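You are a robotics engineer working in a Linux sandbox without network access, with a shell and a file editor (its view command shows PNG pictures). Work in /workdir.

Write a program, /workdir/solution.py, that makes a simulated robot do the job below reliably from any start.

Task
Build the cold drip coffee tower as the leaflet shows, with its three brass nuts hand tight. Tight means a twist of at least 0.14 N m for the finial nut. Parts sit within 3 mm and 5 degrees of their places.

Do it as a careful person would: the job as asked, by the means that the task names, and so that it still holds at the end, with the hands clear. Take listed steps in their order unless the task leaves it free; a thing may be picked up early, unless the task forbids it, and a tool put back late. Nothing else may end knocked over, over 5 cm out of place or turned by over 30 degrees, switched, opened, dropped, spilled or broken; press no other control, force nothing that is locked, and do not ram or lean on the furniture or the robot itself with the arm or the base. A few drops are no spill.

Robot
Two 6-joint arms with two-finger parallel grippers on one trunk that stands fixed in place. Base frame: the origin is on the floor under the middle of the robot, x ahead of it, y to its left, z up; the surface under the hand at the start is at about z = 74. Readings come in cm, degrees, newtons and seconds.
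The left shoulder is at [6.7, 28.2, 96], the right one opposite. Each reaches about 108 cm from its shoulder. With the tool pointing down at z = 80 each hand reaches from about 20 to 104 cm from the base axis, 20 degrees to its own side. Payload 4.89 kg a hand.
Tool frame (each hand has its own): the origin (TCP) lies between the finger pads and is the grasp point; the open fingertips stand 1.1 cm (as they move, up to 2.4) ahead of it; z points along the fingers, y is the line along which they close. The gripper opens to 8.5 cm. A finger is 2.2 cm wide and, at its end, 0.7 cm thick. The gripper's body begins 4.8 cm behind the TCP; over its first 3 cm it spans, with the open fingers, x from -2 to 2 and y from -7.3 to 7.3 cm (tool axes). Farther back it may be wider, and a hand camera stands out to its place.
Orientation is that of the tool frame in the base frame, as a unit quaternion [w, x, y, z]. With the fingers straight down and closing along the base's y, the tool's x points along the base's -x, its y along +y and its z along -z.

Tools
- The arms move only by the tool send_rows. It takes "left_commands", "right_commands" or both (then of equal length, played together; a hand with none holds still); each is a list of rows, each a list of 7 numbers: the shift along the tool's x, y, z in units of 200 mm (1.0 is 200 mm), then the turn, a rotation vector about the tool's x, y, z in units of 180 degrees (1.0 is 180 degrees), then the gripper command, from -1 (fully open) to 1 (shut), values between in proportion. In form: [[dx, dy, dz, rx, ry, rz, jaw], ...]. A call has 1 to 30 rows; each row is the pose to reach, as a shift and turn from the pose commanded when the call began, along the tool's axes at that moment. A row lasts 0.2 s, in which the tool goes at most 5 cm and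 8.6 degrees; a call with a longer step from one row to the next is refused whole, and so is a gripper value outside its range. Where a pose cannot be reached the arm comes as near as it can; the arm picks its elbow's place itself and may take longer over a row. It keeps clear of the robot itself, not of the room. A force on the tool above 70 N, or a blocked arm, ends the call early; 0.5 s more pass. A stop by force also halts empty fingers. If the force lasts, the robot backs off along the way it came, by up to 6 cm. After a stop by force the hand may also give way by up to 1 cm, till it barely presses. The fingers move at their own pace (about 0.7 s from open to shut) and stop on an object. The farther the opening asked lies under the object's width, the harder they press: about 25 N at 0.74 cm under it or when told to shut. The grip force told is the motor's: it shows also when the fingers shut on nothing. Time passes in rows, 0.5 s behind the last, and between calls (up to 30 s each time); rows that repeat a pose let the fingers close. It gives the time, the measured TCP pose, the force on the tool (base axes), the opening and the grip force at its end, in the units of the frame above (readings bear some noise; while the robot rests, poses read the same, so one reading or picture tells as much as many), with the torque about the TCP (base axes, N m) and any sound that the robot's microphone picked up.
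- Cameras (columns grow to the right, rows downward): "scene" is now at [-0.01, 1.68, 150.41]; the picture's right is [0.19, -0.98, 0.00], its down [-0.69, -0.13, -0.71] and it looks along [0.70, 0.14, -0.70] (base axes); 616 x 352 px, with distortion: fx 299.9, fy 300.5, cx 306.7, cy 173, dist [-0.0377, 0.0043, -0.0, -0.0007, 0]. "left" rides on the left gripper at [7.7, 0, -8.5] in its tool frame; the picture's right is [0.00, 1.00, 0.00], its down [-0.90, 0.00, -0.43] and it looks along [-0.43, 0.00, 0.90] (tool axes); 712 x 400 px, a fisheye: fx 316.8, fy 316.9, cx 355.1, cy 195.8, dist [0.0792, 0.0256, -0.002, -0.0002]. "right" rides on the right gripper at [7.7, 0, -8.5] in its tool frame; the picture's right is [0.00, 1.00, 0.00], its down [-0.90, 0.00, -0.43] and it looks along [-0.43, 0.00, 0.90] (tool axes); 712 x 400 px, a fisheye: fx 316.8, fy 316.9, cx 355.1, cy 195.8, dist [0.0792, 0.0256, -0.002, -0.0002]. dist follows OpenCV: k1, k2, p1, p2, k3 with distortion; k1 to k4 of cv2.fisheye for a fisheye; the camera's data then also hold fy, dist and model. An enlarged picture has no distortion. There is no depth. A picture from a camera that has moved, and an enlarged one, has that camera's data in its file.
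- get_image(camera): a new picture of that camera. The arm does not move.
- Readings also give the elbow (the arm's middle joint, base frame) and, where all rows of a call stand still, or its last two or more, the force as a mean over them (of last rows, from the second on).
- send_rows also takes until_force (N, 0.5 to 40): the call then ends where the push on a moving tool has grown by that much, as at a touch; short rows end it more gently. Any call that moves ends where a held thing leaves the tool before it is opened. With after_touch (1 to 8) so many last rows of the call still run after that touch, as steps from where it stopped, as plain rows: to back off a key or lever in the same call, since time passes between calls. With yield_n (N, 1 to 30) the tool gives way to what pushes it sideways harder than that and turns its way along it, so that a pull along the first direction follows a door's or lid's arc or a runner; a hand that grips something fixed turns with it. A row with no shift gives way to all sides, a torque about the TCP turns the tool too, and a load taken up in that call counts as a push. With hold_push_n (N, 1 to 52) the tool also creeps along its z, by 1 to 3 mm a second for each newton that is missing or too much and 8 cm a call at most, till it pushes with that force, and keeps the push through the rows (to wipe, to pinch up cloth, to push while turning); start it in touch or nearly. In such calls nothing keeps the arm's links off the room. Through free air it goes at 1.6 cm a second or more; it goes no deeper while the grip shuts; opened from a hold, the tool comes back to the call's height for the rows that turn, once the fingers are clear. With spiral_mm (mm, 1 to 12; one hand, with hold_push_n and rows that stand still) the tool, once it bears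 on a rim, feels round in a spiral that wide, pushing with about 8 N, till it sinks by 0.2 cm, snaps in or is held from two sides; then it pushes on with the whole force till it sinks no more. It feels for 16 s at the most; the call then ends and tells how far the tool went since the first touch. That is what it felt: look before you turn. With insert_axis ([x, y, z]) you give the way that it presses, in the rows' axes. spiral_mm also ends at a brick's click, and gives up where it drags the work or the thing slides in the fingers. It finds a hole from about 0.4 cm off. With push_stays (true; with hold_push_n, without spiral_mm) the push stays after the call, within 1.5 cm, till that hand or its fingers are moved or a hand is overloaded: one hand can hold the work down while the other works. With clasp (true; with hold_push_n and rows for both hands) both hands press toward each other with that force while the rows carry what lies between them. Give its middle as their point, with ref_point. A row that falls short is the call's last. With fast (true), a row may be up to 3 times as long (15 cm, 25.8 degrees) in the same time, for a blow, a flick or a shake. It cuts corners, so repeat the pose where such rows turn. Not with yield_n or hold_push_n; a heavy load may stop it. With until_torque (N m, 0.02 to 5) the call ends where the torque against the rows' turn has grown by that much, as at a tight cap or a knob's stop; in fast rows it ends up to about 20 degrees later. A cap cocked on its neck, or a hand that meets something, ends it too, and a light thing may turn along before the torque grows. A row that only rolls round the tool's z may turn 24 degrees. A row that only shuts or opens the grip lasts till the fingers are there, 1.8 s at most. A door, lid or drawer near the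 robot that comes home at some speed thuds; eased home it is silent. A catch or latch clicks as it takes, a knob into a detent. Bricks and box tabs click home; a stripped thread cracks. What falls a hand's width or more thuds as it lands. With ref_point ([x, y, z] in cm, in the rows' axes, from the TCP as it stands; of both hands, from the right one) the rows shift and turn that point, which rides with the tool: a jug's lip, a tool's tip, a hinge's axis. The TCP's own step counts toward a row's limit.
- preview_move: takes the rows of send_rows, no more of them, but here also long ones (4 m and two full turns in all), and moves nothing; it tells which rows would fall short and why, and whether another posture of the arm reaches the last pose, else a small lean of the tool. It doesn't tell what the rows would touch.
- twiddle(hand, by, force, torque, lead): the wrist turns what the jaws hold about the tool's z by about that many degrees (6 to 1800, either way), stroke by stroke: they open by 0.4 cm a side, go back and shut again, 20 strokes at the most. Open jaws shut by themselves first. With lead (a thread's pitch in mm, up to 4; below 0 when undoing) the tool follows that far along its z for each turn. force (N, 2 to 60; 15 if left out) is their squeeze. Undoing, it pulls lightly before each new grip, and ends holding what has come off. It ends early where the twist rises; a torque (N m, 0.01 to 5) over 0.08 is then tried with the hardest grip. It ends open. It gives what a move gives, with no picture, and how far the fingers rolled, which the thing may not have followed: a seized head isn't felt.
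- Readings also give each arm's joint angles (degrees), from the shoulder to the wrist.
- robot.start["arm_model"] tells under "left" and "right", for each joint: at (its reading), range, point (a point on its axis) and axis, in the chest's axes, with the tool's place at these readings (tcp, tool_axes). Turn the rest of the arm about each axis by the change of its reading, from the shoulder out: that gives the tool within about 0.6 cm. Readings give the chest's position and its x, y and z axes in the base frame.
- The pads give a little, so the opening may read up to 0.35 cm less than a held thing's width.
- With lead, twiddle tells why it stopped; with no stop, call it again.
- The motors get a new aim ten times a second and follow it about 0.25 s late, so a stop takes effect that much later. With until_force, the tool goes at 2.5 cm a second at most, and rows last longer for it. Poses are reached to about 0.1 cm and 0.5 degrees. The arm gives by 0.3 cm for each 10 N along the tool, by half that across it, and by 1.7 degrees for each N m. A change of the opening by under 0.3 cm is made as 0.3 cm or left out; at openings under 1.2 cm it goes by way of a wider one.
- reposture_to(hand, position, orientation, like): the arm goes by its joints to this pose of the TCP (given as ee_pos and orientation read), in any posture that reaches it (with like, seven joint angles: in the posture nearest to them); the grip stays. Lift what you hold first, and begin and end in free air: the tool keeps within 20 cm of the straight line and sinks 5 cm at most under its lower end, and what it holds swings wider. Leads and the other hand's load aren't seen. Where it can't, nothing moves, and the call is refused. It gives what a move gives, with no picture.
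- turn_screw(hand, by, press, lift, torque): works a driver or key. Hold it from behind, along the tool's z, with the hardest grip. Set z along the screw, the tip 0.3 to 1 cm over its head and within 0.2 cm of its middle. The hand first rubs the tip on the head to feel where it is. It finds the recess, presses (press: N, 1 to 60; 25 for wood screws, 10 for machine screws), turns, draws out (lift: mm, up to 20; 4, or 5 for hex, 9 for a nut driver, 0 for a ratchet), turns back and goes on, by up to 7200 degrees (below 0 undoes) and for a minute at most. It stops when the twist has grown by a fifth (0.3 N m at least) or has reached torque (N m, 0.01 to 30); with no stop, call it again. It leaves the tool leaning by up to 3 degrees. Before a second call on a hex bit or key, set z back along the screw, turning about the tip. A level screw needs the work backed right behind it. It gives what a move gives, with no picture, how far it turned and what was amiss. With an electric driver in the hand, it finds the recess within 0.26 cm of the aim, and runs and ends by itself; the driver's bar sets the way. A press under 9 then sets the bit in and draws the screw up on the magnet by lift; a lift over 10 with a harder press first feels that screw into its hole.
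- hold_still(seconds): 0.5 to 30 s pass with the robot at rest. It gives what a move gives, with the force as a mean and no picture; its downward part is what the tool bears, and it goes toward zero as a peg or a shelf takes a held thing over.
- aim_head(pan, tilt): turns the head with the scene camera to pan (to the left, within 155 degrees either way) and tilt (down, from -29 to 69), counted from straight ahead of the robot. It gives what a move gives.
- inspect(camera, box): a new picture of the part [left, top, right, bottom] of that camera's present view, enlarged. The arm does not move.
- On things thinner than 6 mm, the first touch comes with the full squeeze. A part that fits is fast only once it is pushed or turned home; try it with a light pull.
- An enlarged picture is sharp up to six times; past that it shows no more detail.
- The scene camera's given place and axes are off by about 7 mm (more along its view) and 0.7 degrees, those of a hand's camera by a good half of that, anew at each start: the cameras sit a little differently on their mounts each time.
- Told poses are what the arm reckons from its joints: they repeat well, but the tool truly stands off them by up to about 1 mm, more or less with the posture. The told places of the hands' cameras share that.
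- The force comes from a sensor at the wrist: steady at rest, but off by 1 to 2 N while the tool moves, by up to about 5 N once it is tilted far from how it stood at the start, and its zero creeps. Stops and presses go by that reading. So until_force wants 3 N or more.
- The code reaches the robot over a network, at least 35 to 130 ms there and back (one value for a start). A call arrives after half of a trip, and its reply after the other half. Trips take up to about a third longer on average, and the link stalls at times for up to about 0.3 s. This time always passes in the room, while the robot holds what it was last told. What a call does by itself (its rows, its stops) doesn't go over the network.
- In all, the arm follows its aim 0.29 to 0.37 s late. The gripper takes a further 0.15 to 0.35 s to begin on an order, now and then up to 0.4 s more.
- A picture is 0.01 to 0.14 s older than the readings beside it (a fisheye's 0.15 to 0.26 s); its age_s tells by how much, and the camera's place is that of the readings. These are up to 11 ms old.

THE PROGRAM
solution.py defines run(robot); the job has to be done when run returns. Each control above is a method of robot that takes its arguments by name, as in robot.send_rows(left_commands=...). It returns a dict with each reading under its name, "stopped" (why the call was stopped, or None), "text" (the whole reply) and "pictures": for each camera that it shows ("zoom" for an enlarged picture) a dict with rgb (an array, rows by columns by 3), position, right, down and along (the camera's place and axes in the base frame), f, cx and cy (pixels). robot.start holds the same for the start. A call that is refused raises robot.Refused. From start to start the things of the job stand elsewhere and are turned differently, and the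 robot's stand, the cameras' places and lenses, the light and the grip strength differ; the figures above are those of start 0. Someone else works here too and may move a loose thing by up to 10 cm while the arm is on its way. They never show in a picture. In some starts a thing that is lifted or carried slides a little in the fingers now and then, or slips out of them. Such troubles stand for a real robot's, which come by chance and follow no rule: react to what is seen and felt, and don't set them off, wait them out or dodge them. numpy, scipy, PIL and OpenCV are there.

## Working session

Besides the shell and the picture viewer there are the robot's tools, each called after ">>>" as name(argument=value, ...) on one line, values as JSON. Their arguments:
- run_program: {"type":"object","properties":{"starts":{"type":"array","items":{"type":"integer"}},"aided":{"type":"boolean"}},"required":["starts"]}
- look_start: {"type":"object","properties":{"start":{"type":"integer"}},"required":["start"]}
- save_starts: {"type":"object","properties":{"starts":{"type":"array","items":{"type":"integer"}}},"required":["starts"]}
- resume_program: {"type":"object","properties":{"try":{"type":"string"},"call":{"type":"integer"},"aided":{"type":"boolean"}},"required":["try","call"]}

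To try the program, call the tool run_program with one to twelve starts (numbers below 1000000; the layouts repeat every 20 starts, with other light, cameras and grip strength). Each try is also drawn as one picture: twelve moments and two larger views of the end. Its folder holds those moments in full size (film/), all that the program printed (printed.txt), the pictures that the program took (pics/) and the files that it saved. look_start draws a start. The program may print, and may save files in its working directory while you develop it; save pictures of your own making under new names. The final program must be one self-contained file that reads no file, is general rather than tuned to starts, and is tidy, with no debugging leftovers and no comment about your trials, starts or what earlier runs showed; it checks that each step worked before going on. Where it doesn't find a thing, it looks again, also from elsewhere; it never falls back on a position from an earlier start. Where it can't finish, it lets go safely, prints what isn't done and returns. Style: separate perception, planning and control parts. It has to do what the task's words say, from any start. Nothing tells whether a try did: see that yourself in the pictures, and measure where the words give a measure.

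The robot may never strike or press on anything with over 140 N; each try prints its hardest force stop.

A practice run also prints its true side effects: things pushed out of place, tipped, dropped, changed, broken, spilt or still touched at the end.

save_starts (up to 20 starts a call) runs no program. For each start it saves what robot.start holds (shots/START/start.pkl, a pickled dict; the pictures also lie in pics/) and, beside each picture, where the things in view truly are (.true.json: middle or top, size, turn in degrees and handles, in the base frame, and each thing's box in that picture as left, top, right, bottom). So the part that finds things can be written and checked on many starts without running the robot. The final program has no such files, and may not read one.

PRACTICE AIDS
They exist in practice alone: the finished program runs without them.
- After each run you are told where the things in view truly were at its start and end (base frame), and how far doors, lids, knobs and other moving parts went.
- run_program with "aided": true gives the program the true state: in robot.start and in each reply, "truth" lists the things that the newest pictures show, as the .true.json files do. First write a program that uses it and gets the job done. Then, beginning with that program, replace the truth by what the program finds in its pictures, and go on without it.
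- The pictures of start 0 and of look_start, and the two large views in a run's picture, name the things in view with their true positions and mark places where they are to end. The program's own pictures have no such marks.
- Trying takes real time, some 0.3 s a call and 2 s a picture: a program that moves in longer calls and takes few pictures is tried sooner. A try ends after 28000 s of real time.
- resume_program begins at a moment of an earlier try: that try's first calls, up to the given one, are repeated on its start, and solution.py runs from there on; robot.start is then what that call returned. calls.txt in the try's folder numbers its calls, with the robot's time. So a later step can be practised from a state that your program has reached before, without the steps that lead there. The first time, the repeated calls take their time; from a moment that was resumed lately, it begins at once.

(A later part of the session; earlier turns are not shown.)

```bash
cd /workdir/dev; wc -l src/*.py; cat src/00_head.py src/10_models.py src/15_solids.py
```

```text
  142 src/00_head.py
  186 src/10_models.py
   99 src/15_solids.py
  252 src/20_camera.py
  230 src/30_find.py
   90 src/35_measure.py
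   78 src/40_arm.py
  109 src/45_room.py
  211 src/50_grasp.py
   96 src/55_tow.py
   79 src/58_steps.py
  164 src/60_hand.py
   99 src/65_scout.py
  151 src/68_handle.py
  100 src/70_job.py
 2086 total
"""Builds the cold drip coffee tower in the order of its leaflet.

Parts of this file: geometry, part models, perception, planning, control, the job.
Lengths are in cm, angles in degrees, and a pose is a 4 x 4 matrix in the base frame.
"""
import copy
import itertools
import math
from collections import Counter
from dataclasses import dataclass, replace
from functools import cached_property

import cv2
import numpy as np
from scipy.optimize import linear_sum_assignment
from scipy.spatial.transform import Rotation

# ======================================================================================
# Geometry
# ======================================================================================

HANDS = ("left", "right")
TABLE_Z = 74.0
UP = np.array([0.0, 0.0, 1.0])


def shift(x=0.0, y=0.0, z=0.0):
    pose = np.eye(4)
    pose[:3, 3] = x, y, z
    return pose


def turn(x=0.0, y=0.0, z=0.0):
    """The pose that turns by this rotation vector."""
    pose = np.eye(4)
    pose[:3, :3] = cv2.Rodrigues(np.radians([x, y, z]))[0]
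    return pose


def turns(axis, degrees):
    """A stack of poses that turn about one axis (0, 1 or 2)."""
    angles = np.radians(degrees)
    poses = np.zeros(np.shape(angles) + (4, 4)) + np.eye(4)
    i, j = (axis + 1) % 3, (axis + 2) % 3
    poses[..., i, i] = poses[..., j, j] = np.cos(angles)
    poses[..., j, i], poses[..., i, j] = np.sin(angles), -np.sin(angles)
    return poses


def shifts(axis, lengths):
    """A stack of poses that shift along one axis."""
    poses = np.zeros(np.shape(lengths) + (4, 4)) + np.eye(4)
    poses[..., axis, 3] = lengths
    return poses


def combined(*stacks):
    """Every product of one pose from each stack."""
    poses = np.eye(4)[None]
    for stack in stacks:
        poses = (poses[:, None] @ stack).reshape(-1, 4, 4)
    return poses


def step(values):
    """The pose made of three shifts and a rotation vector."""
    return shift(*values[:3]) @ turn(*values[3:])


def step_values(pose):
    return np.r_[pose[:3, 3], Rotation.from_matrix(pose[:3, :3]).as_rotvec(degrees=True)]


def between(a, b, share):
    return a @ step(share * step_values(inverse(a) @ b))


def inverse(pose):
    return np.linalg.inv(pose)


def carry(pose, points):
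    """Points of a frame, given in the frame that holds its pose (or its stack of poses)."""
    return points @ np.swapaxes(pose[..., :3, :3], -1, -2) + pose[..., None, :3, 3]


def place_of(pose):
    return pose[..., :3, 3]


def yaw_of(pose):
    return math.degrees(math.atan2(pose[1, 0], pose[0, 0]))


def tilt_of(pose):
    return math.degrees(math.acos(np.clip(pose[2, 2], -1, 1)))


def level(pose):
    """The upright pose at the same place and yaw."""
    return shift(*place_of(pose)) @ turn(z=yaw_of(pose))


def apart(a, b):
    """The level distance between two poses."""
    return float(np.linalg.norm(a[:2, 3] - b[:2, 3]))


def unit(vectors):
    return vectors / np.maximum(np.linalg.norm(vectors, axis=-1, keepdims=True), 1e-9)


def thinned(rows, count):
    return rows[np.linspace(0, len(rows) - 1, min(count, len(rows))).astype(int)]


def lattice(*axes):
    """Every row of one value from each axis."""
    return np.stack(np.meshgrid(*axes, indexing="ij"), -1).reshape(-1, len(axes))


def either_way(reach, pace):
    return np.arange(-round(reach / pace), round(reach / pace) + 1) * pace


def pointing_down(yaw=0.0, pitch=0.0):
    """Tool turn: fingers down, leaning by pitch toward the heading yaw, camera behind them."""
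    return turn(z=yaw) @ turn(y=180 - pitch)


class Mishap(Exception):
    """The job can't go on."""


class Setback(Exception):
    """A step didn't go as planned, but may be planned anew once the thing concerned is found."""

    def __init__(self, what, thing=None):
        super().__init__(what)
        self.thing = thing


# ======================================================================================
# Part models
# ======================================================================================

TABLE, BLACK, WALNUT, BEECH, BRASS, AMBER, GLASS, STEEL, CHINA = range(9)


class Shape:
    """What a camera can see of a solid: points on its edges and faces, and its triangles.

    An edge row holds a point, the edge's direction, the normals of its two faces and
    whether it is sharp. A face row holds a point, its normal, its material and its area.
    """

    def __init__(self, edges=(), faces=(), triangles=()):
        self.edges = np.array(edges, float).reshape(-1, 13)
        self.faces = np.array(faces, float).reshape(-1, 8)
        self.triangles = np.array(triangles, float).reshape(-1, 3, 3)

    def __add__(self, other):
        return Shape(np.r_[self.edges, other.edges], np.r_[self.faces, other.faces],
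                     np.r_[self.triangles, other.triangles])

    def at(self, pose):
        edges, faces, rot = self.edges.copy(), self.faces.copy(), pose[:3, :3]
        edges[:, :12] = (edges[:, :12].reshape(-1, 3) @ rot.T).reshape(-1, 12)
        faces[:, :6] = (faces[:, :6].reshape(-1, 3) @ rot.T).reshape(-1, 6)
        edges[:, :3] += place_of(pose)
        faces[:, :3] += place_of(pose)
        return Shape(edges, faces, carry(pose, self.triangles))


def spread(a, b, spacing):
    count = max(1, round(np.linalg.norm(b - a) / spacing))
    return [a + (b - a) * (k + 0.5) / count for k in range(count)]


def edge_rows(a, b, first, second, sharp=True, spacing=0.3):
    return [np.r_[point, unit(b - a), first, second, sharp] for point in spread(a, b, spacing)]


def swept(rings, material, smooth):
    """The skin over a stack of closed rings of corners, listed from the underside on."""
    edges, faces, triangles, see_through = [], [], [], material in (GLASS, AMBER)
    lower, upper = rings[:-1], rings[1:]
    lower_next, upper_next = np.roll(lower, -1, 1), np.roll(upper, -1, 1)
    normals = unit(np.cross(upper_next - lower, upper - lower_next))
    for i, j in np.ndindex(normals.shape[:2]):
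        a, b, c, d, normal = lower[i, j], lower_next[i, j], upper_next[i, j], upper[i, j], normals[i, j]
        if i and j % max(1, round(0.2 / max(np.linalg.norm(b - a), 0.02))) == 0:
            before = -normal if see_through else normals[i - 1, j]
            edges += edge_rows(a, b, before, normal, before @ normal < 0.95)
        if abs(normal[2]) < 0.95:
            edges += edge_rows(a, d, normals[i, j - 1], normal, not smooth)
        if not see_through:
            triangles += [(a, b, c), (a, c, d)]
        if not smooth or j % 2:
            lines = spread(np.r_[a, b], np.r_[d, c], 1.0)
            for line in lines:
                points = spread(line[:3], line[3:], 0.8)
                area = np.linalg.norm(line[3:] - line[:3]) * np.linalg.norm(d - a) * (1 + smooth)
                faces += [np.r_[p, normal, material, area / len(lines) / len(points)] for p in points]
    return Shape(edges, faces, triangles)


def ring(radius, z, count=40):
    angles = np.linspace(0, 2 * np.pi, count, endpoint=False)
    return np.c_[radius * np.cos(angles), radius * np.sin(angles), np.full(count, z)]


def lathe(profile, material):
    """A round body from its outline of (radius, height) corners."""
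    return swept(np.array([ring(radius, z) for radius, z in profile]), material, True)


def block(width, depth, profile, material):
    """A square-cornered body from its outline of (inset, height) corners, closed at both ends."""
    signs = np.array([[1, -1], [1, 1], [-1, 1], [-1, -1]])
    halves = [(0, 0, profile[0][1])] + [(width / 2 - e, depth / 2 - e, z) for e, z in profile]
    halves.append((0, 0, profile[-1][1]))
    rings = [np.c_[signs * (x, y), np.full(4, z)] for x, y, z in halves]
    return swept(np.array(rings), material, False)


def slab(width, depth, low, high, material):
    return block(width, depth, [(0, low), (0, high)], material)


def drawn(corners, normals):
    """A closed line on a surface: the rim of a hole, a groove, the edge of a mesh."""
    return Shape([row for a, b, normal in zip(corners, np.roll(corners, -1, 0), normals)
                  for row in edge_rows(a, b, normal, normal)])


def circle(radius, z, on_top=True):
    return drawn(ring(radius, z), [UP] * 40 if on_top else ring(1, 0))


def rectangle(x0, y0, x1, y1, z=0.0):
    return drawn(np.array([(x0, y0, z), (x1, y0, z), (x1, y1, z), (x0, y1, z)]), [UP] * 4)


def tenon(low, high, material):
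    return block(1.0, 1.0, [(0, low), (0, high - 0.25), (0.11, high)], material)


def total(shapes):
    return sum(shapes, Shape())


# The foot and the shelves have their origin on the tower's axis; the columns stand round it.
POSTS = [shift(0, 6.25), shift(-5.41, -3.125), shift(5.41, -3.125)]
FOOT_MIDDLE, SHELF_MIDDLE = shift(y=0.98), shift(y=1.55)
RACK_SEATS = [("long column" if y > 0 else "studded column", shift(x, y, 1.0))
              for y in (3.0, -3.0) for x in (-5.2, 0.0, 5.2)]


def foot_shape():
    arc = [(0.19 * (1 - math.sin(a)), 0.19 * (1 - math.cos(a))) for a in np.radians(np.arange(0, 91, 15))]
    outline = [(inset, 0.42 + rise) for inset, rise in arc] + [(inset, 2 - rise) for inset, rise in arc[::-1]]
    corners = np.array([(7.96, -7.26, 1.94), (7.96, 7.26, 1.94), (-7.96, 7.26, 1.94), (-7.96, -7.26, 1.94)])
    plate = (block(16, 14.6, outline, BLACK) + drawn(corners, ring(1, 0, 4) - 0.1 * UP)).at(FOOT_MIDDLE)
    rim = lathe([(4.19, 2), (4.18, 2), (4.18, 2.42), (4.1, 2.5), (3.94, 2.3), (3.94, 2), (3.93, 2)], BRASS)
    return plate + rim + total(tenon(2, 3.5, BRASS).at(post) for post in POSTS)


def shelf_shape():
    shape = slab(14.4, 13, 0, 1.2, WALNUT).at(SHELF_MIDDLE)
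    shape.faces = shape.faces[np.hypot(shape.faces[:, 0], shape.faces[:, 1]) > 2.3]
    return shape + circle(2.07, 1.2) + total(rectangle(-0.59, -0.59, 0.59, 0.59, 1.2).at(post) for post in POSTS)


SHAPES = {
    "foot": foot_shape(),
    "shelf": shelf_shape(),
    "long column": slab(2, 2, 0, 11.8, WALNUT) + tenon(11.8, 14.5, WALNUT),
    "studded column": (slab(2, 2, 0, 10, WALNUT) + tenon(10, 11.2, BRASS)
                       + lathe([(0.3, 11.2), (0.3, 12.3), (0.22, 12.4), (0, 12.4)], BRASS)),
    "carafe": (lathe([(0, 0), (3.8, 0.05), (3.8, 3), (2.38, 5.95)], GLASS)
               + lathe([(2.38, 7.3), (2.38, 7.95), (2.05, 7.95), (2.05, 7.3)], GLASS)
               + lathe([(2.38, 5.95), (2.6, 5.95), (2.6, 7.3), (2.38, 7.3), (2.38, 5.95)], BEECH)),
    "funnel": lathe([(0, 0), (1.85, 0), (1.97, 0.12), (1.97, 0.9), (2.7, 0.9), (2.7, 2), (2.4, 2),
                     (0.5, 0.9), (0.5, 0)], CHINA),
    "filter holder": lathe([(0, 0), (1.82, 0), (1.97, 0.15), (1.97, 1.5), (3, 1.55), (3, 3.08), (2.77, 3.1),
                            (2.65, 2.98), (2.65, 1.9), (0.4, 1.9), (0.3, 1.4)], BLACK) + circle(3.01, 1.9, False),
    "filter disc": lathe([(0, 0), (2.47, 0), (2.57, 0.1), (2.57, 0.3), (2.47, 0.4), (0.6, 0.4), (0.6, 2.1),
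                          (0.5, 2.2), (0, 2.2)], STEEL) + circle(2.2, 0.4),
    "barrel": lathe([(2.3, 0), (2.6, 0), (2.6, 5.78), (2.3, 5.78), (2.3, 0), (2.6, 0)], AMBER),
    "spreader": lathe([(0, 0), (2.1, 0), (2.2, 0.1), (2.2, 0.7), (2.7, 0.75), (2.7, 1.68), (2.48, 1.7),
                       (2.4, 1.62), (2.4, 1), (0.5, 1), (0.4, 0.6)], STEEL) + circle(2.71, 1, False),
    "nut": (lathe([(0, 0), (1.08, 0.02), (1.08, 1.4), (1.06, 1.7), (1, 1.9), (0.695, 2.38), (0, 2.6)], BRASS)
            + circle(1.095, 1.4, False)),
    "valve": lathe([(0, 0), (1.82, 0), (1.97, 0.15), (1.97, 1.4), (2.5, 1.45), (2.5, 1.78), (2.25, 1.8),
                    (2.25, 3.38), (2, 3.4), (1.89, 3.3), (1.89, 1.8), (0.3, 1.8), (0.2, 1.4)], BRASS),
    "water glass": lathe([(0, 0), (1.78, 0), (1.78, 1.8), (2.95, 2.95), (2.95, 9), (2.64, 9), (2.64, 2.95)], GLASS),
    "lid": (lathe([(0, 0), (2.4, 0), (2.52, 0.12), (2.52, 0.8), (2.85, 0.8), (2.95, 0.9), (2.95, 1.3),
                   (2.85, 1.4), (0, 1.4)], WALNUT) + lathe([(0.8, 1.4), (0.8, 2.6), (0.6, 2.8), (0, 2.8)], BRASS)),
}
SHAPES["rack"] = slab(15.6, 11, 0, 1, BEECH)
SHAPES["full rack"] = SHAPES["rack"] + total(SHAPES[kind].at(seat) for kind, seat in RACK_SEATS)


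CAMERA_PLACE = np.array([7.7, 0.0, -8.5])
WIDE_OPEN = 8.5


def finger_reach(opening):
    """How far the fingertips stand ahead of the TCP."""
    return float(np.interp(opening, [2.0, 3.4, 5.3, 6.5, 8.5], [2.45, 2.4, 2.1, 1.9, 1.1]))


def finger_spheres(opening):
    """Spheres (x, y, z, radius) that fill the finger on the tool's +y side and its links."""
    pad, tip = opening / 2, finger_reach(opening)
    end = [(x, pad + 0.38, tip - 0.38, 0.38) for x in (-0.72, 0, 0.72)]
    shaft = [(x, pad + 0.7, tip - back, 0.72) for x in (-0.5, 0.5) for back in (1.2, 1.9, 2.6, 3.3)]
    links = np.linspace((0, pad + 1.6, tip - 5.2, 1.6), (0, 5.2, -7.8, 2.0), 4)
    return np.array(end + shaft + list(links))


def hand_spheres(opening):
    """Spheres that fill the gripper, its camera and its mount, in the tool's frame."""
    finger = finger_spheres(opening)
    body = [(0, -2, -6.8, 2.1), (0, 2, -6.8, 2.1), (-3.6, 0, -10, 2.2), (5, 0, -11, 1.8), (8.1, 0, -9.8, 2.2),
            (0, 0, -12.5, 4.3), (0, 0, -16.5, 4.3), (0, 0, -20.5, 4.5)]
    return np.r_[finger, finger * (1, -1, 1, 1), body]


def box(width, depth, low, high, at=np.eye(4), bore=-99.0):
    """A solid: its frame, its half sizes, its corner radius, its heights and the radius of its bore."""
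    return at, (width / 2, depth / 2, 0.0, low, high, bore)


def drum(radius, low, high, bore=-99.0):
    return np.eye(4), (0.0, 0.0, radius, low, high, bore)


SOLIDS = {
    "full rack": [box(15.6, 11, 0, 1)],
    "rack": [box(15.6, 11, 0, 1)] + [box(0.9, 0.9, 0, 1.5, seat) for _, seat in RACK_SEATS],
    "foot": [box(16, 14.6, 0, 2, FOOT_MIDDLE), drum(4.2, 2, 2.5)] + [box(1, 1, 2, 3.5, post) for post in POSTS],
    "shelf": [box(14.4, 13, 0, 1.2, SHELF_MIDDLE, bore=2.07)],
    "long column": [box(2, 2, 0, 11.8), box(1, 1, 11.8, 14.5)],
    "studded column": [box(2, 2, 0, 10), box(1, 1, 10, 11.2), drum(0.3, 11.2, 12.4)],
    "carafe": [drum(3.8, 0, 3.8), drum(3.3, 3.8, 5), drum(2.6, 5, 8)],
    "funnel": [drum(2.7, 0, 2)],
    "filter holder": [drum(3, 0, 1.9), drum(3, 1.9, 3.1, bore=2.65)],
    "filter disc": [drum(2.57, 0, 0.4), drum(0.6, 0.4, 2.2)],
    "barrel": [drum(2.6, 0, 5.8)],
    "spreader": [drum(2.7, 0, 1.7)],
    "nut": [drum(1.1, 0, 2.6)],
    "valve": [drum(2.5, 0, 1.8), drum(2.25, 1.8, 3.4)],
    "water glass": [drum(2.95, 0, 9)],
    "lid": [drum(2.95, 0, 1.4), drum(0.8, 1.4, 2.8)],
}
COLUMNS = ("long column", "studded column")
ANGULAR = ("foot", "shelf", "rack", "full rack", *COLUMNS)
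FLAT_TOPS = {"foot": 2.0, "shelf": 1.2, "rack": 1.0}
LYING_RADIUS = {"long column": 1.0, "studded column": 1.0, "nut": 1.08, "barrel": 2.6, "water glass": 2.95,
                "carafe": 3.8, "valve": 2.35}


def height_of(kind):
    return max(size[4] for _, size in SOLIDS[kind])


def radius_of(kind):
    return max(math.hypot(size[0], size[1]) + size[2] + apart(at, np.eye(4)) for at, size in SOLIDS[kind])


def on_its_side(kind):
    """The pose of a part that has fallen over, with its middle above the origin."""
    return shift(-height_of(kind) / 2, 0, LYING_RADIUS[kind]) @ turn(y=90)


@dataclass(eq=False)
class Thing:
    kind: str
    pose: np.ndarray
    score: float = 1.0
    built_in: bool = False

    @property
    def middle(self):
        return place_of(self.pose @ shift(z=height_of(self.kind) / 2))

    @property
    def lying(self):
        return tilt_of(self.pose) > 45

    @property
    def footing(self):
        """The upright pose under its middle, on whatever bears it."""
        rise = LYING_RADIUS[self.kind] if self.lying else height_of(self.kind) / 2
        return shift(*(self.middle - rise * UP))

    @property
    def shows_its_yaw(self):
        return self.lying or self.kind in ANGULAR

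    def nudged(self, xs, ys, yaws):
        """Its poses once it is shifted on the level and turned about its middle."""
        middle = shift(*self.middle)
        return shifts(0, xs) @ shifts(1, ys) @ middle @ turns(2, yaws) @ inverse(middle) @ self.pose

    def gaps(self, points, level=False):
        """How far points lie outside the thing, or outside its footprint if level."""
        if level and self.lying:
            return self.gaps(points * (1, 1, 0) + self.middle * UP)
        gaps = np.full(points.shape[:-1], np.inf)
        local = carry(inverse(self.pose), points)
        for at, (half_x, half_y, radius, low, high, bore) in SOLIDS[self.kind]:
            x, y, z = np.moveaxis(carry(inverse(at), local), -1, 0)
            x, y = np.abs(x) - half_x, np.abs(y) - half_y
            side = np.hypot(np.maximum(x, 0), np.maximum(y, 0)) + np.minimum(np.maximum(x, y), 0) - radius
            if not level:
                side = np.maximum(side, bore - np.hypot(local[..., 0], local[..., 1]))
                end = np.maximum(low - z, z - high)
                side = np.hypot(np.maximum(side, 0), np.maximum(end, 0)) + np.minimum(np.maximum(side, end), 0)
            gaps = np.minimum(gaps, side)
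        return gaps

    def outline(self, count=60):
        """Points spread over the thing's edges."""
        return carry(self.pose, thinned(SHAPES[self.kind].edges, count)[:, :3])
```

```bash
cd /workdir/dev; cat src/20_camera.py src/30_find.py
```

```text
# ======================================================================================
# Perception
# ======================================================================================

# A tone is log green, log red over green and log blue over green, each less that of the table.
# Each material has its mean tone, and its spreads in lightness, in saturation and in hue.
TONES = {
    TABLE: ((-0.04, 0.003, -0.002), (0.18, 0.03, 0.02)),
    BLACK: ((-1.3, 0.0, 0.035), (0.7, 0.06, 0.05)),
    WALNUT: ((-1.0, 0.22, -0.13), (0.7, 0.17, 0.05)),
    BEECH: ((-0.45, 0.21, -0.3), (0.4, 0.17, 0.05)),
    BRASS: ((-0.5, 0.25, -0.85), (0.9, 0.5, 0.1)),
    AMBER: ((-0.72, 0.3, -0.27), (0.28, 0.2, 0.05)),
    GLASS: ((-0.27, -0.055, -0.015), (0.22, 0.036, 0.03)),
    STEEL: ((-0.25, 0.01, -0.012), (0.4, 0.04, 0.025)),
    CHINA: ((0.05, 0.012, -0.018), (0.12, 0.02, 0.015)),
}
NO_SCREENS = np.zeros((0, 3, 3))


def hidden(points, eye, triangles):
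    """Which of the points lie behind a triangle, seen from the eye."""
    corners = np.swapaxes(triangles - eye, 1, 2)
    corners = corners[np.abs(np.linalg.det(corners)) > 1e-5]
    if not len(corners) or not len(points):
        return np.zeros(len(points), bool)
    solve = np.linalg.inv(corners).astype(np.float32)
    rays = (points - eye).astype(np.float32)
    a, b, c = (rays @ solve[:, k].T for k in range(3))
    reach = np.linalg.norm(rays, axis=1, keepdims=True)
    return ((a >= 0) & (b >= 0) & (c >= 0) & (a + b + c > reach / (reach - 0.07))).any(1)


def seen_edges(shape, eye, screens=NO_SCREENS):
    """The edge rows that show from the eye: outlines and sharp edges that nothing covers."""
    edges = shape.edges
    view = eye - edges[:, :3]
    first, second = (edges[:, 6:9] * view).sum(1) > 0, (edges[:, 9:12] * view).sum(1) > 0
    edges = edges[(first != second) | (first & (edges[:, 12] > 0))]
    return edges[~hidden(edges[:, :3], eye, np.r_[shape.triangles, screens])]


def seen_faces(shape, eye, count):
    """So many face rows that show from the eye, spread evenly over the picture of the shape."""
    faces = shape.faces
    areas = faces[:, 7] * np.maximum((faces[:, 3:6] * unit(eye - faces[:, :3])).sum(1), 0)
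    areas[areas > 0] *= ~hidden(faces[areas > 0, :3], eye, shape.triangles)
    areas *= np.where(faces[:, 6] == BRASS, 3, 1)
    return faces[np.searchsorted(np.cumsum(areas), (np.arange(count) + 0.5) / count * areas.sum())]


def sample(image, pixels):
    return cv2.remap(image, pixels.astype(np.float32), None, cv2.INTER_LINEAR)


def camera_pose(picture):
    pose = shift(*picture["position"])
    pose[:3, :3] = np.column_stack([picture[axis] for axis in ("right", "down", "along")])
    return pose


class View:
    """An enlarged picture from a hand camera, with the tool's pose when it was taken."""

    def __init__(self, picture, tool, opening, mount=np.eye(4)):
        rgb = np.asarray(picture["rgb"], np.float32)
        self.size = rgb.shape[1::-1]
        self.smooth = cv2.GaussianBlur(rgb, (0, 0), 1.1)
        self.focal, self.centre = picture["f"], np.array([picture["cx"], picture["cy"]], float)
        self.told, self.tool = camera_pose(picture), tool
        self.remount(mount)
        self.clear = self.past_fingers(opening)

    def reduced(self, factor):
        """The same view with so many times fewer pixels a side."""
        small = copy.copy(self)
        small.__dict__ = {key: value for key, value in vars(self).items() if key not in ("tones", "likeness", "ridges")}
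        small.smaller, small.size = {}, tuple(round(side / factor) for side in self.size)
        scale = small.size[0] / self.size[0]
        small.smooth = cv2.GaussianBlur(cv2.resize(self.smooth, small.size, interpolation=cv2.INTER_AREA), (0, 0), 0.8)
        small.clear = cv2.resize(self.clear, small.size, interpolation=cv2.INTER_AREA)
        small.focal, small.centre = self.focal * scale, (self.centre + 0.5) * scale - 0.5
        small.tones = cv2.resize(self.tones, small.size, interpolation=cv2.INTER_AREA)
        return small

    def scale_at(self, point):
        """Pixels for each cm at a point."""
        return self.focal / np.linalg.norm(point - self.eye)

    def at_scale(self, scale, point):
        factor = round(2 * self.scale_at(point) / scale) / 2
        if factor > 1 and factor not in self.smaller:
            self.smaller[factor] = self.reduced(factor)
        return self.smaller.get(factor, self)

    def remount(self, mount):
        """Allows for the camera sitting off its told place by this pose, in the tool's frame."""
        self.pose = self.tool @ mount @ inverse(self.tool) @ self.told
        self.eye = place_of(self.pose)
        self.smaller = {}

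    def pixels(self, points):
        local = (points - self.eye) @ self.pose[:3, :3]
        return local[..., :2] / np.maximum(local[..., 2:], 1e-3) * self.focal + self.centre

    def past_fingers(self, opening):
        """A map that is 1 where the fingers leave the picture free."""
        clear = np.zeros(self.size[::-1], np.uint8)
        clear[3:-3, 3:-3] = 1
        pad, tip = opening / 2, finger_reach(opening)
        for side in (-1, 1):
            corners = [(x, side * y, z) for x in (-1.25, 1.25) for y, z in (
                (pad - 0.08, tip + 0.1), (pad + 1.3, tip + 0.1), (pad - 0.08, -3), (pad + 3.3, -3))]
            outline = self.pixels(carry(self.tool, np.array(corners))).astype(np.int32)
            cv2.fillConvexPoly(clear, cv2.convexHull(outline), 0)
        return clear.astype(np.float32)

    def shows(self, points):
        return sample(self.clear, self.pixels(points)[None])[0] > 0.5 if len(points) else np.zeros(0, bool)

    @cached_property
    def tones(self):
        logs = np.log(self.smooth + 4)
        tones = np.dstack([logs[..., 1], logs[..., 0] - logs[..., 1], logs[..., 2] - logs[..., 1]])
        small = cv2.resize(tones, None, fx=1 / 8, fy=1 / 8, interpolation=cv2.INTER_AREA)
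        table = np.median(small[small[..., 0] >= np.percentile(small[..., 0], 75)], axis=0)
        for _ in range(2):
            plain = ((small - table)[..., 0] > -0.35) & (np.abs(small - table)[..., 1:].max(-1) < 0.05)
            sums = cv2.GaussianBlur(np.dstack([small * plain[..., None], plain]), (0, 0), 7)
            table = (sums[..., :3] + 0.01 * table) / (sums[..., 3:] + 0.01)
        return tones - cv2.resize(table, self.size)

    @cached_property
    def likeness(self):
        """For each material, a map from 0 to 1 of how much each pixel looks like it."""
        maps = {}
        for material, (mean, spreads) in TONES.items():
            a, b = unit(np.array(mean[1:]))
            axes = np.array([[1, 0, 0], [0, a, b], [0, -b, a]]) / np.array(spreads)[:, None]
            misses = cv2.transform(self.tones, np.c_[axes, -axes @ mean])
            maps[material] = self.clear / (1 + cv2.transform(misses * misses, np.ones((1, 3))) ** 2)
        return maps

    @cached_property
    def ridges(self):
        """A map of the edges, each as the cosine and sine of twice its normal's angle."""
        logs = np.log(self.smooth + 20)
        dx, dy = cv2.Sobel(logs, -1, 1, 0, scale=1 / 8), cv2.Sobel(logs, -1, 0, 1, scale=1 / 8)
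        double = np.dstack([(dx * dx - dy * dy).mean(2), (2 * dx * dy).mean(2)])
        strength = np.sqrt(np.linalg.norm(double, axis=2, keepdims=True))
        around = cv2.GaussianBlur(strength, (0, 0), 2.5)[..., None]
        crest = np.clip(1.6 * (strength - 0.7 * around) / (around + 0.009), 0, 1)
        ridges = double / (strength ** 2 + 1e-9) * crest * self.clear[..., None]
        return 1.3 * cv2.GaussianBlur(ridges, (0, 0), 1.0)

    def traced(self, points, poses):
        """The pixels of a shape's points at each of a stack of poses."""
        cameras = (inverse(self.pose) @ poses)[:, :3].astype(np.float32)
        local = cameras.reshape(-1, 4) @ np.c_[points, np.ones(len(points))].T.astype(np.float32)
        x, y, z = np.moveaxis(local.reshape(len(poses), 3, -1), 1, 0)
        scale = np.float32(self.focal) / np.maximum(z, 1e-3)
        return np.stack([x * scale + float(self.centre[0]), y * scale + float(self.centre[1])], -1)

    def colour_match(self, faces, poses):
        """How well the faces' materials fit the picture at each pose, and the share of them in view."""
        pixels = self.traced(faces[:, :3], poses)
        fit = sum(sample(self.likeness[material], pixels[:, faces[:, 6] == material]).sum(1)
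                  for material in np.unique(faces[:, 6])) / len(faces)
        in_view = sample(self.clear, pixels).mean(1)
        return fit / np.maximum(in_view, 0.5), in_view

    def edge_match(self, edges, poses):
        """How well the edges fit the picture at each pose."""
        pixels = self.traced(edges[:, :3], poses)
        dx, dy = np.moveaxis(self.traced(edges[:, :3] + 0.05 * edges[:, 3:6], poses) - pixels, -1, 0)
        ridge = sample(self.ridges, pixels)
        along = (ridge[..., 0] * (dy * dy - dx * dx) - ridge[..., 1] * 2 * dx * dy) / (dx * dx + dy * dy + 1e-9)
        return np.maximum(along.mean(1), 0) / np.maximum(sample(self.clear, pixels).mean(1), 0.5)

    def match(self, edges, faces, poses):
        """How well edges and faces together fit the picture at each pose, and the share in view."""
        colour, in_view = self.colour_match(faces, poses)
        return self.edge_match(edges, poses) * (0.15 + colour), in_view

    def normals(self, points, directions):
        along = unit(self.pixels(points + 0.01 * directions) - self.pixels(points))
        return np.c_[-along[:, 1], along[:, 0]]

    def nearest_edges(self, pixels, normals, window):
        """For each pixel, the way along its normal to the likeliest edge, or NaN if none shows."""
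        offsets = np.arange(-window - 2, window + 3)
        along = np.c_[normals[:, 1], -normals[:, 0]]
        lines = []
        for side in (-2.0, 0.0, 2.0):
            grid = (pixels + side * along)[:, None] + offsets[:, None] * normals[:, None]
            lines.append(cv2.remap(self.smooth, grid.astype(np.float32), None, cv2.INTER_LINEAR,
                                   borderMode=cv2.BORDER_REPLICATE))
        profile = sum(lines) / 3
        slope = np.linalg.norm(profile[:, 2:] - profile[:, :-2], axis=2) / 2
        sideways = np.linalg.norm(lines[2] - lines[0], axis=2)[:, 2:-2] / 4
        before, here, after = slope[:, :-2], slope[:, 1:-1], slope[:, 2:]
        peaks = (here >= before) & (here > after) & (here > 1.2) & (here > 1.8 * sideways)
        merit = peaks * here / (here + 4) * np.exp(-0.5 * (offsets[2:-2] / (0.6 * window)) ** 2)
        rows, best = np.arange(len(pixels)), merit.argmax(1)
        a, b, c = before[rows, best], here[rows, best], after[rows, best]
        found = offsets[2:-2][best] + 0.5 * (a - c) / np.minimum(a - 2 * b + c, -1e-6)
        return np.where(merit[rows, best] > 0, found, np.nan)


def adjust(scene, spreads, windows, values=None, doubt=0.01):
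    """Finds the values for which the edges of shapes lie on the edges in pictures.

    scene(values) lists (view, shape, pose, screens). The spreads tell how far each value is
    expected from zero, and the doubt how far a whole picture may mislead. The windows are the
    search widths of the rounds. Returns the values and the share of the edges that were found.
    """
    spreads = np.array(spreads, float)
    values, share = np.zeros(len(spreads)) if values is None else np.array(values, float), 0.0
    for window in windows:
        matches, worths, shown = [], [], 0
        for view, shape, pose, screens in scene(values):
            back, scale = inverse(pose), view.scale_at(place_of(pose))
            edges = seen_edges(shape, carry(back, view.eye[None])[0], carry(back, screens))
            edges = edges[view.shows(carry(pose, edges[:, :3]))]
            points = carry(pose, edges[:, :3])
            pixels, normals = view.pixels(points), view.normals(points, edges[:, 3:6] @ pose[:3, :3].T)
            offsets = view.nearest_edges(pixels, normals, max(2, round(window * scale))) if len(edges) else np.zeros(0)
            good = ~np.isnan(offsets)
            matches.append((edges[good, :3], normals[good], (pixels * normals).sum(1)[good] + offsets[good], scale))
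            worths.append(np.full(good.sum(), 1 / max(len(edges), 40)))
            shown += len(edges)

        def misses(trial):
            return np.concatenate([((view.pixels(carry(pose, points)) * normals).sum(1) - aims) / scale
                                   for (view, _, pose, _), (points, normals, aims, scale) in zip(scene(trial), matches)])

        miss = misses(values)
        if len(miss) < 8:
            return values, 0.0
        slopes = np.column_stack([(misses(values + 1e-3 * row) - miss) / 1e-3 for row in np.eye(len(values))])
        change = np.zeros(len(values))
        for _ in range(6):
            rest = miss + slopes @ change
            width = max(0.02, 1.2 * np.median(np.abs(rest)))
            weights = np.concatenate(worths) / doubt ** 2 / (1 + (rest / width) ** 2)
            normal = slopes.T @ (slopes * weights[:, None]) + np.diag(spreads ** -2)
            change = -np.linalg.solve(normal, slopes.T @ (weights * miss) + values / spreads ** 2)
        values = values + change
        share = (np.abs(miss + slopes @ change) < 0.04).sum() / max(shown, 40)
    return values, share


LARGE_STOCK = ("foot", "full rack", "shelf", "shelf")
SMALL_STOCK = ("carafe", "funnel", "filter holder", "filter disc", "barrel", "spreader", "nut", "nut", "nut",
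               "valve", "water glass", "lid")
REST_HEIGHT = 1.4
WORK_AREA = (np.array([52.0, -62.0]), np.array([124.0, 84.0]))
LEAST_SCORE = 0.13


def pose_grid(xs, ys, z=0.0):
    return (shifts(0, xs)[:, None] @ shifts(1, ys)) @ shift(z=z)


def in_batches(function, poses, size=4000):
    return np.concatenate([function(poses[k:k + size]) for k in range(0, len(poses), size)])


def summits(scores, width, least):
    """Where a map is highest within so many cells."""
    return (scores >= cv2.dilate(scores, np.ones((width, width)))) & (scores > least)


def alike(poses, pose):
    near = np.linalg.norm(place_of(poses) - place_of(pose), axis=-1) < 1.8
    return near & ((poses[..., :3, :3] * pose[:3, :3]).sum((-2, -1)) > 2.8)


def usual_rest(kind):
    """How a kind of thing stands over the table: a shelf lies on a rest."""
    return shift(z=REST_HEIGHT - 0.3 if kind == "shelf" else 0)


def rests_of(kind):
    """Every way in which a kind of thing may have come to rest on a flat top."""
    if kind == "shelf":
        return [usual_rest(kind), shift(z=0.2)]
    return [usual_rest(kind)] + ([on_its_side(kind)] if kind in LYING_RADIUS else [])


def guesses(view, kind, rest, area):
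    """The likeliest poses of a kind of thing that rests so in an area of the table, by one picture."""
    shape, overhead = SHAPES[kind], carry(inverse(rest), (45 + rest[2, 3]) * UP[None])[0]
    turned, large = Thing(kind, rest).shows_its_yaw, kind in LARGE_STOCK
    edges, faces = thinned(seen_edges(shape, overhead), 90 if turned else 48), seen_faces(shape, overhead, 20)
    grid = pose_grid(*(np.arange(low, high, 0.6 if large else 0.3) for low, high in zip(*area)), TABLE_Z)
    view = view.at_scale(5 if large else 10, np.r_[view.eye[:2], TABLE_Z])
    worth = sample(view.clear, view.pixels(place_of(grid) + rest[2, 3] * UP)) > 0.5
    if turned and worth.any():
        colour, yaws = np.zeros(worth.shape, np.float32), np.arange(0, 360, 15 if kind in COLUMNS else 45)
        colours = in_batches(lambda poses: view.colour_match(faces, poses)[0],
                             combined(grid[worth], turns(2, yaws)) @ rest)
        colour[worth] = colours.reshape(-1, len(yaws)).max(1)
        worth &= cv2.dilate(summits(colour, 13, 0.25).astype(np.uint8), np.ones((11, 11))) > 0
    if not worth.any():
        return []
    notch = 360 if not turned else 5 if large else 3 if kind in COLUMNS else 10
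    poses = combined(grid[worth], turns(2, np.arange(0, 360, notch))) @ rest
    scores = in_batches(lambda poses: view.match(edges, faces, poses)[0], poses)
    found = []
    while len(found) < (10 if turned else 6) and scores.max() > 0.07:
        best = poses[scores.argmax()]
        found.append(Thing(kind, best, scores.max()))
        scores[alike(poses, best)] = 0
    return found


def rating(view, kind, poses):
    """How well a kind of thing fits a picture at each of some near poses, and the share in view."""
    eye = carry(inverse(poses[len(poses) // 2]), view.eye[None])[0]
    return view.match(thinned(seen_edges(SHAPES[kind], eye), 160), seen_faces(SHAPES[kind], eye, 40), poses)


def in_sight(view, thing, screens):
    """Whether a picture shows enough of a thing."""
    points = carry(thing.pose, thinned(SHAPES[thing.kind].faces, 20)[:, :3])
    return (view.shows(points) & ~hidden(points, view.eye, screens)).mean() > 0.4


def weighed(views, guess, slack):
    """The best pose near a guess by pictures that show it, each allowed to be off by the slack."""
    offsets, width = either_way(1, 0.14), 2 * round(slack / 0.14) + 1
    poses = guess.nudged(*lattice(offsets, offsets, either_way(4 * guess.shows_its_yaw, 2)).T)
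    scores, weights = np.zeros(len(poses)), 0.1
    for view in views:
        score, in_view = rating(view.at_scale(10, guess.middle), guess.kind, poses)
        slackened = cv2.dilate(score.reshape(len(offsets), len(offsets), -1), np.ones((width, width)))
        scores += in_view.mean() ** 2 * (0.8 * slackened.ravel() + 0.2 * score)
        weights += in_view.mean() ** 2
    return Thing(guess.kind, poses[scores.argmax()], scores.max() / weights)


def may_lean(thing):
    """Whether a thing may lie half on something: a shelf on its rest, or a column that has fallen over."""
    return thing.lying and thing.kind in COLUMNS or thing.kind == "shelf" and not thing.built_in


def leaning(views, thing):
    """A thing with its height and tilt fitted too."""
    views = [view for view in views if view.shows(thing.outline()).mean() > 0.5]
    if thing.score < 0.15 or not views:
        return thing
    middle = shift(*thing.middle)

    def moved(values):
        return middle @ step(values) @ inverse(middle) @ thing.pose

    values, _ = adjust(lambda values: [(view, SHAPES[thing.kind], moved(values), NO_SCREENS) for view in views],
                       [0.6, 0.6, 0.8, 6, 6, 3], (0.9, 0.7, 0.5, 0.35, 0.25))
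    scores = [rating(view.at_scale(10, thing.middle), thing.kind, moved(values)[None])[0][0] for view in views]
    return Thing(thing.kind, moved(values), float(np.mean(scores)))


def sightings(views, kind, rest, area=WORK_AREA, slack=0.14, known=()):
    """Every place in an area where a kind of thing may rest in this way, among the known things."""
    kept, found, screens = [], [], screens_of(known)
    for guess in best_first(guess for view in views for guess in guesses(view, kind, rest, area)):
        if len(kept) < 16 and not any(alike(guess.pose, other.pose) for other in kept) and has_room(guess, known):
            kept.append(guess)
    for guess in kept:
        some = [view for view in views if in_sight(view, guess, screens)]
        found.append(leaning(some, weighed(some, guess, 0.5)) if may_lean(guess) else weighed(some, guess, slack))
    return best_first(thing for thing in found if thing.score > LEAST_SCORE)


def screens_of(things):
    """The triangles with which things hide what is behind them."""
    return np.concatenate([NO_SCREENS] + [carry(thing.pose, SHAPES[thing.kind].triangles) for thing in things])


def has_room(thing, known):
    """Whether a thing would be borne by something, and be clear of the known things."""
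    under, points = place_of(thing.footing)[None], np.r_[thing.outline(), [thing.middle]]
    borne = under[0, 2] < TABLE_Z + 1.7 or any(other.gaps(under)[0] < 0.5 for other in known)
    return borne and all(min(other.gaps(points).min(), thing.gaps(other.middle[None])[0]) > -0.6 for other in known)


def best_first(things):
    return sorted(things, key=lambda thing: -thing.score)


def overlap(first, second):
    """Whether two things would have to stand in one another."""
    return min(first.gaps(second.outline(), level=True).min(), second.gaps(first.outline(), level=True).min(),
               first.gaps(second.middle[None], level=True)[0]) < -0.8


def large_things(views, slack=0.14):
    """The foot, the rack and the shelves, as far as the pictures show them."""
    found = []
    for kind in dict.fromkeys(LARGE_STOCK):
        for thing in sightings(views, kind, usual_rest(kind), slack=slack):
            wanted = sum(other.kind == kind for other in found) < LARGE_STOCK.count(kind)
            if wanted and not any(overlap(thing, other) for other in found):
                found.append(thing)
    return found


def small_things(views, known):
    """Shares out the likely places among the round parts, clear of the known things."""
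    places, kinds = [], SMALL_STOCK
    for thing in best_first(thing for kind in set(kinds) for thing in sightings(views, kind, usual_rest(kind))):
        if not any(overlap(thing, other) for other in known):
            place = next((place for place in places if overlap(next(iter(place.values())), thing)), None)
            if place is None:
                places.append({thing.kind: thing})
            else:
                place.setdefault(thing.kind, thing)
    scores = np.array([[place[kind].score if kind in place else 0 for place in places] for kind in kinds])
    return [places[j][kinds[i]] for i, j in zip(*linear_sum_assignment(-scores)) if scores[i, j]]


def strayed(views, kind, known, area):
    """Where in an area a thing that was moved or has fallen may be, on the table or on a flat top; best first."""
    floors = [(0.0, area)]
    for other in known:
        corners = other.outline()[:, :2]
        low, high = np.maximum(corners.min(0), area[0]), np.minimum(corners.max(0), area[1])
        if other.kind in FLAT_TOPS and (low < high).all():
            floors.append((other.pose[2, 3] + FLAT_TOPS[other.kind] - TABLE_Z, (low, high)))
    return best_first(thing for height, floor in floors for rest in rests_of(kind)
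                      for thing in sightings(views, kind, shift(z=height) @ rest, floor, known=known))


def parts_of(thing):
    """The rack and the columns of a full rack; any other thing is its own only part."""
    if thing.kind != "full rack":
        return [thing]
    return [Thing("rack", thing.pose)] + [Thing(kind, thing.pose @ seat) for kind, seat in RACK_SEATS]


class TableMap:
    """Where the table top is, and where low clutter such as the shelves' rests lies on it."""

    CELL = 0.4

    def __init__(self, views, things):
        self.points = place_of(pose_grid(*(np.arange(a, b, self.CELL) for a, b in zip(*WORK_AREA)), TABLE_Z))
        plain, wooden, other = sum(self.votes(view, things) for view in views)
        bare = cv2.morphologyEx((plain > wooden + other).astype(np.uint8), cv2.MORPH_OPEN, np.ones((5, 5)))
        _, labels, stats, _ = cv2.connectedComponentsWithStats(bare)
        wide = np.isin(labels, 1 + np.flatnonzero(stats[1:, cv2.CC_STAT_AREA] > 1500))
        self.top = cv2.fillConvexPoly(np.zeros_like(bare), cv2.convexHull(cv2.findNonZero(wide.astype(np.uint8))), 1)
        self.inside = self.distances(self.top == 0)
        self.clutter = cv2.morphologyEx(((wooden > plain) & (self.inside > 0.8)).astype(np.uint8),
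                                        cv2.MORPH_OPEN, np.ones((2, 2))) > 0
        self.from_clutter = self.distances(self.clutter)

    def votes(self, view, things):
        open_view = view.clear.copy()
        for thing in things:
            hull = cv2.convexHull(view.pixels(thing.outline(300)).astype(np.int32))
            cv2.fillConvexPoly(open_view, hull, 0)
            cv2.polylines(open_view, [hull], True, 0, round(view.scale_at(place_of(thing.pose))))
        pixels = view.pixels(self.points)
        light, red, blue = np.moveaxis(sample(view.tones, pixels), -1, 0)
        plain, wooden = (light > -0.7) & (np.abs(red) < 0.07) & (np.abs(blue) < 0.1), red - blue > 0.25
        return np.array([plain, wooden, ~plain & ~wooden]) * (sample(open_view, pixels) > 0.5).astype(int)

    def distances(self, cells):
        return np.minimum(cv2.distanceTransform((~cells).astype(np.uint8), cv2.DIST_L2, 5), 999) * self.CELL

    def add_clutter(self, thing):
        """Counts the place of a shelf as taken by the rest that it hid."""
        self.clutter |= thing.gaps(self.points, level=True) < -0.5
        self.from_clutter = self.distances(self.clutter)

    def read(self, values, points):
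        cells = np.rint((points[..., :2] - WORK_AREA[0]) / self.CELL).astype(int)
        return values[np.clip(cells[..., 0], 0, len(values) - 1), np.clip(cells[..., 1], 0, values.shape[1] - 1)]
```

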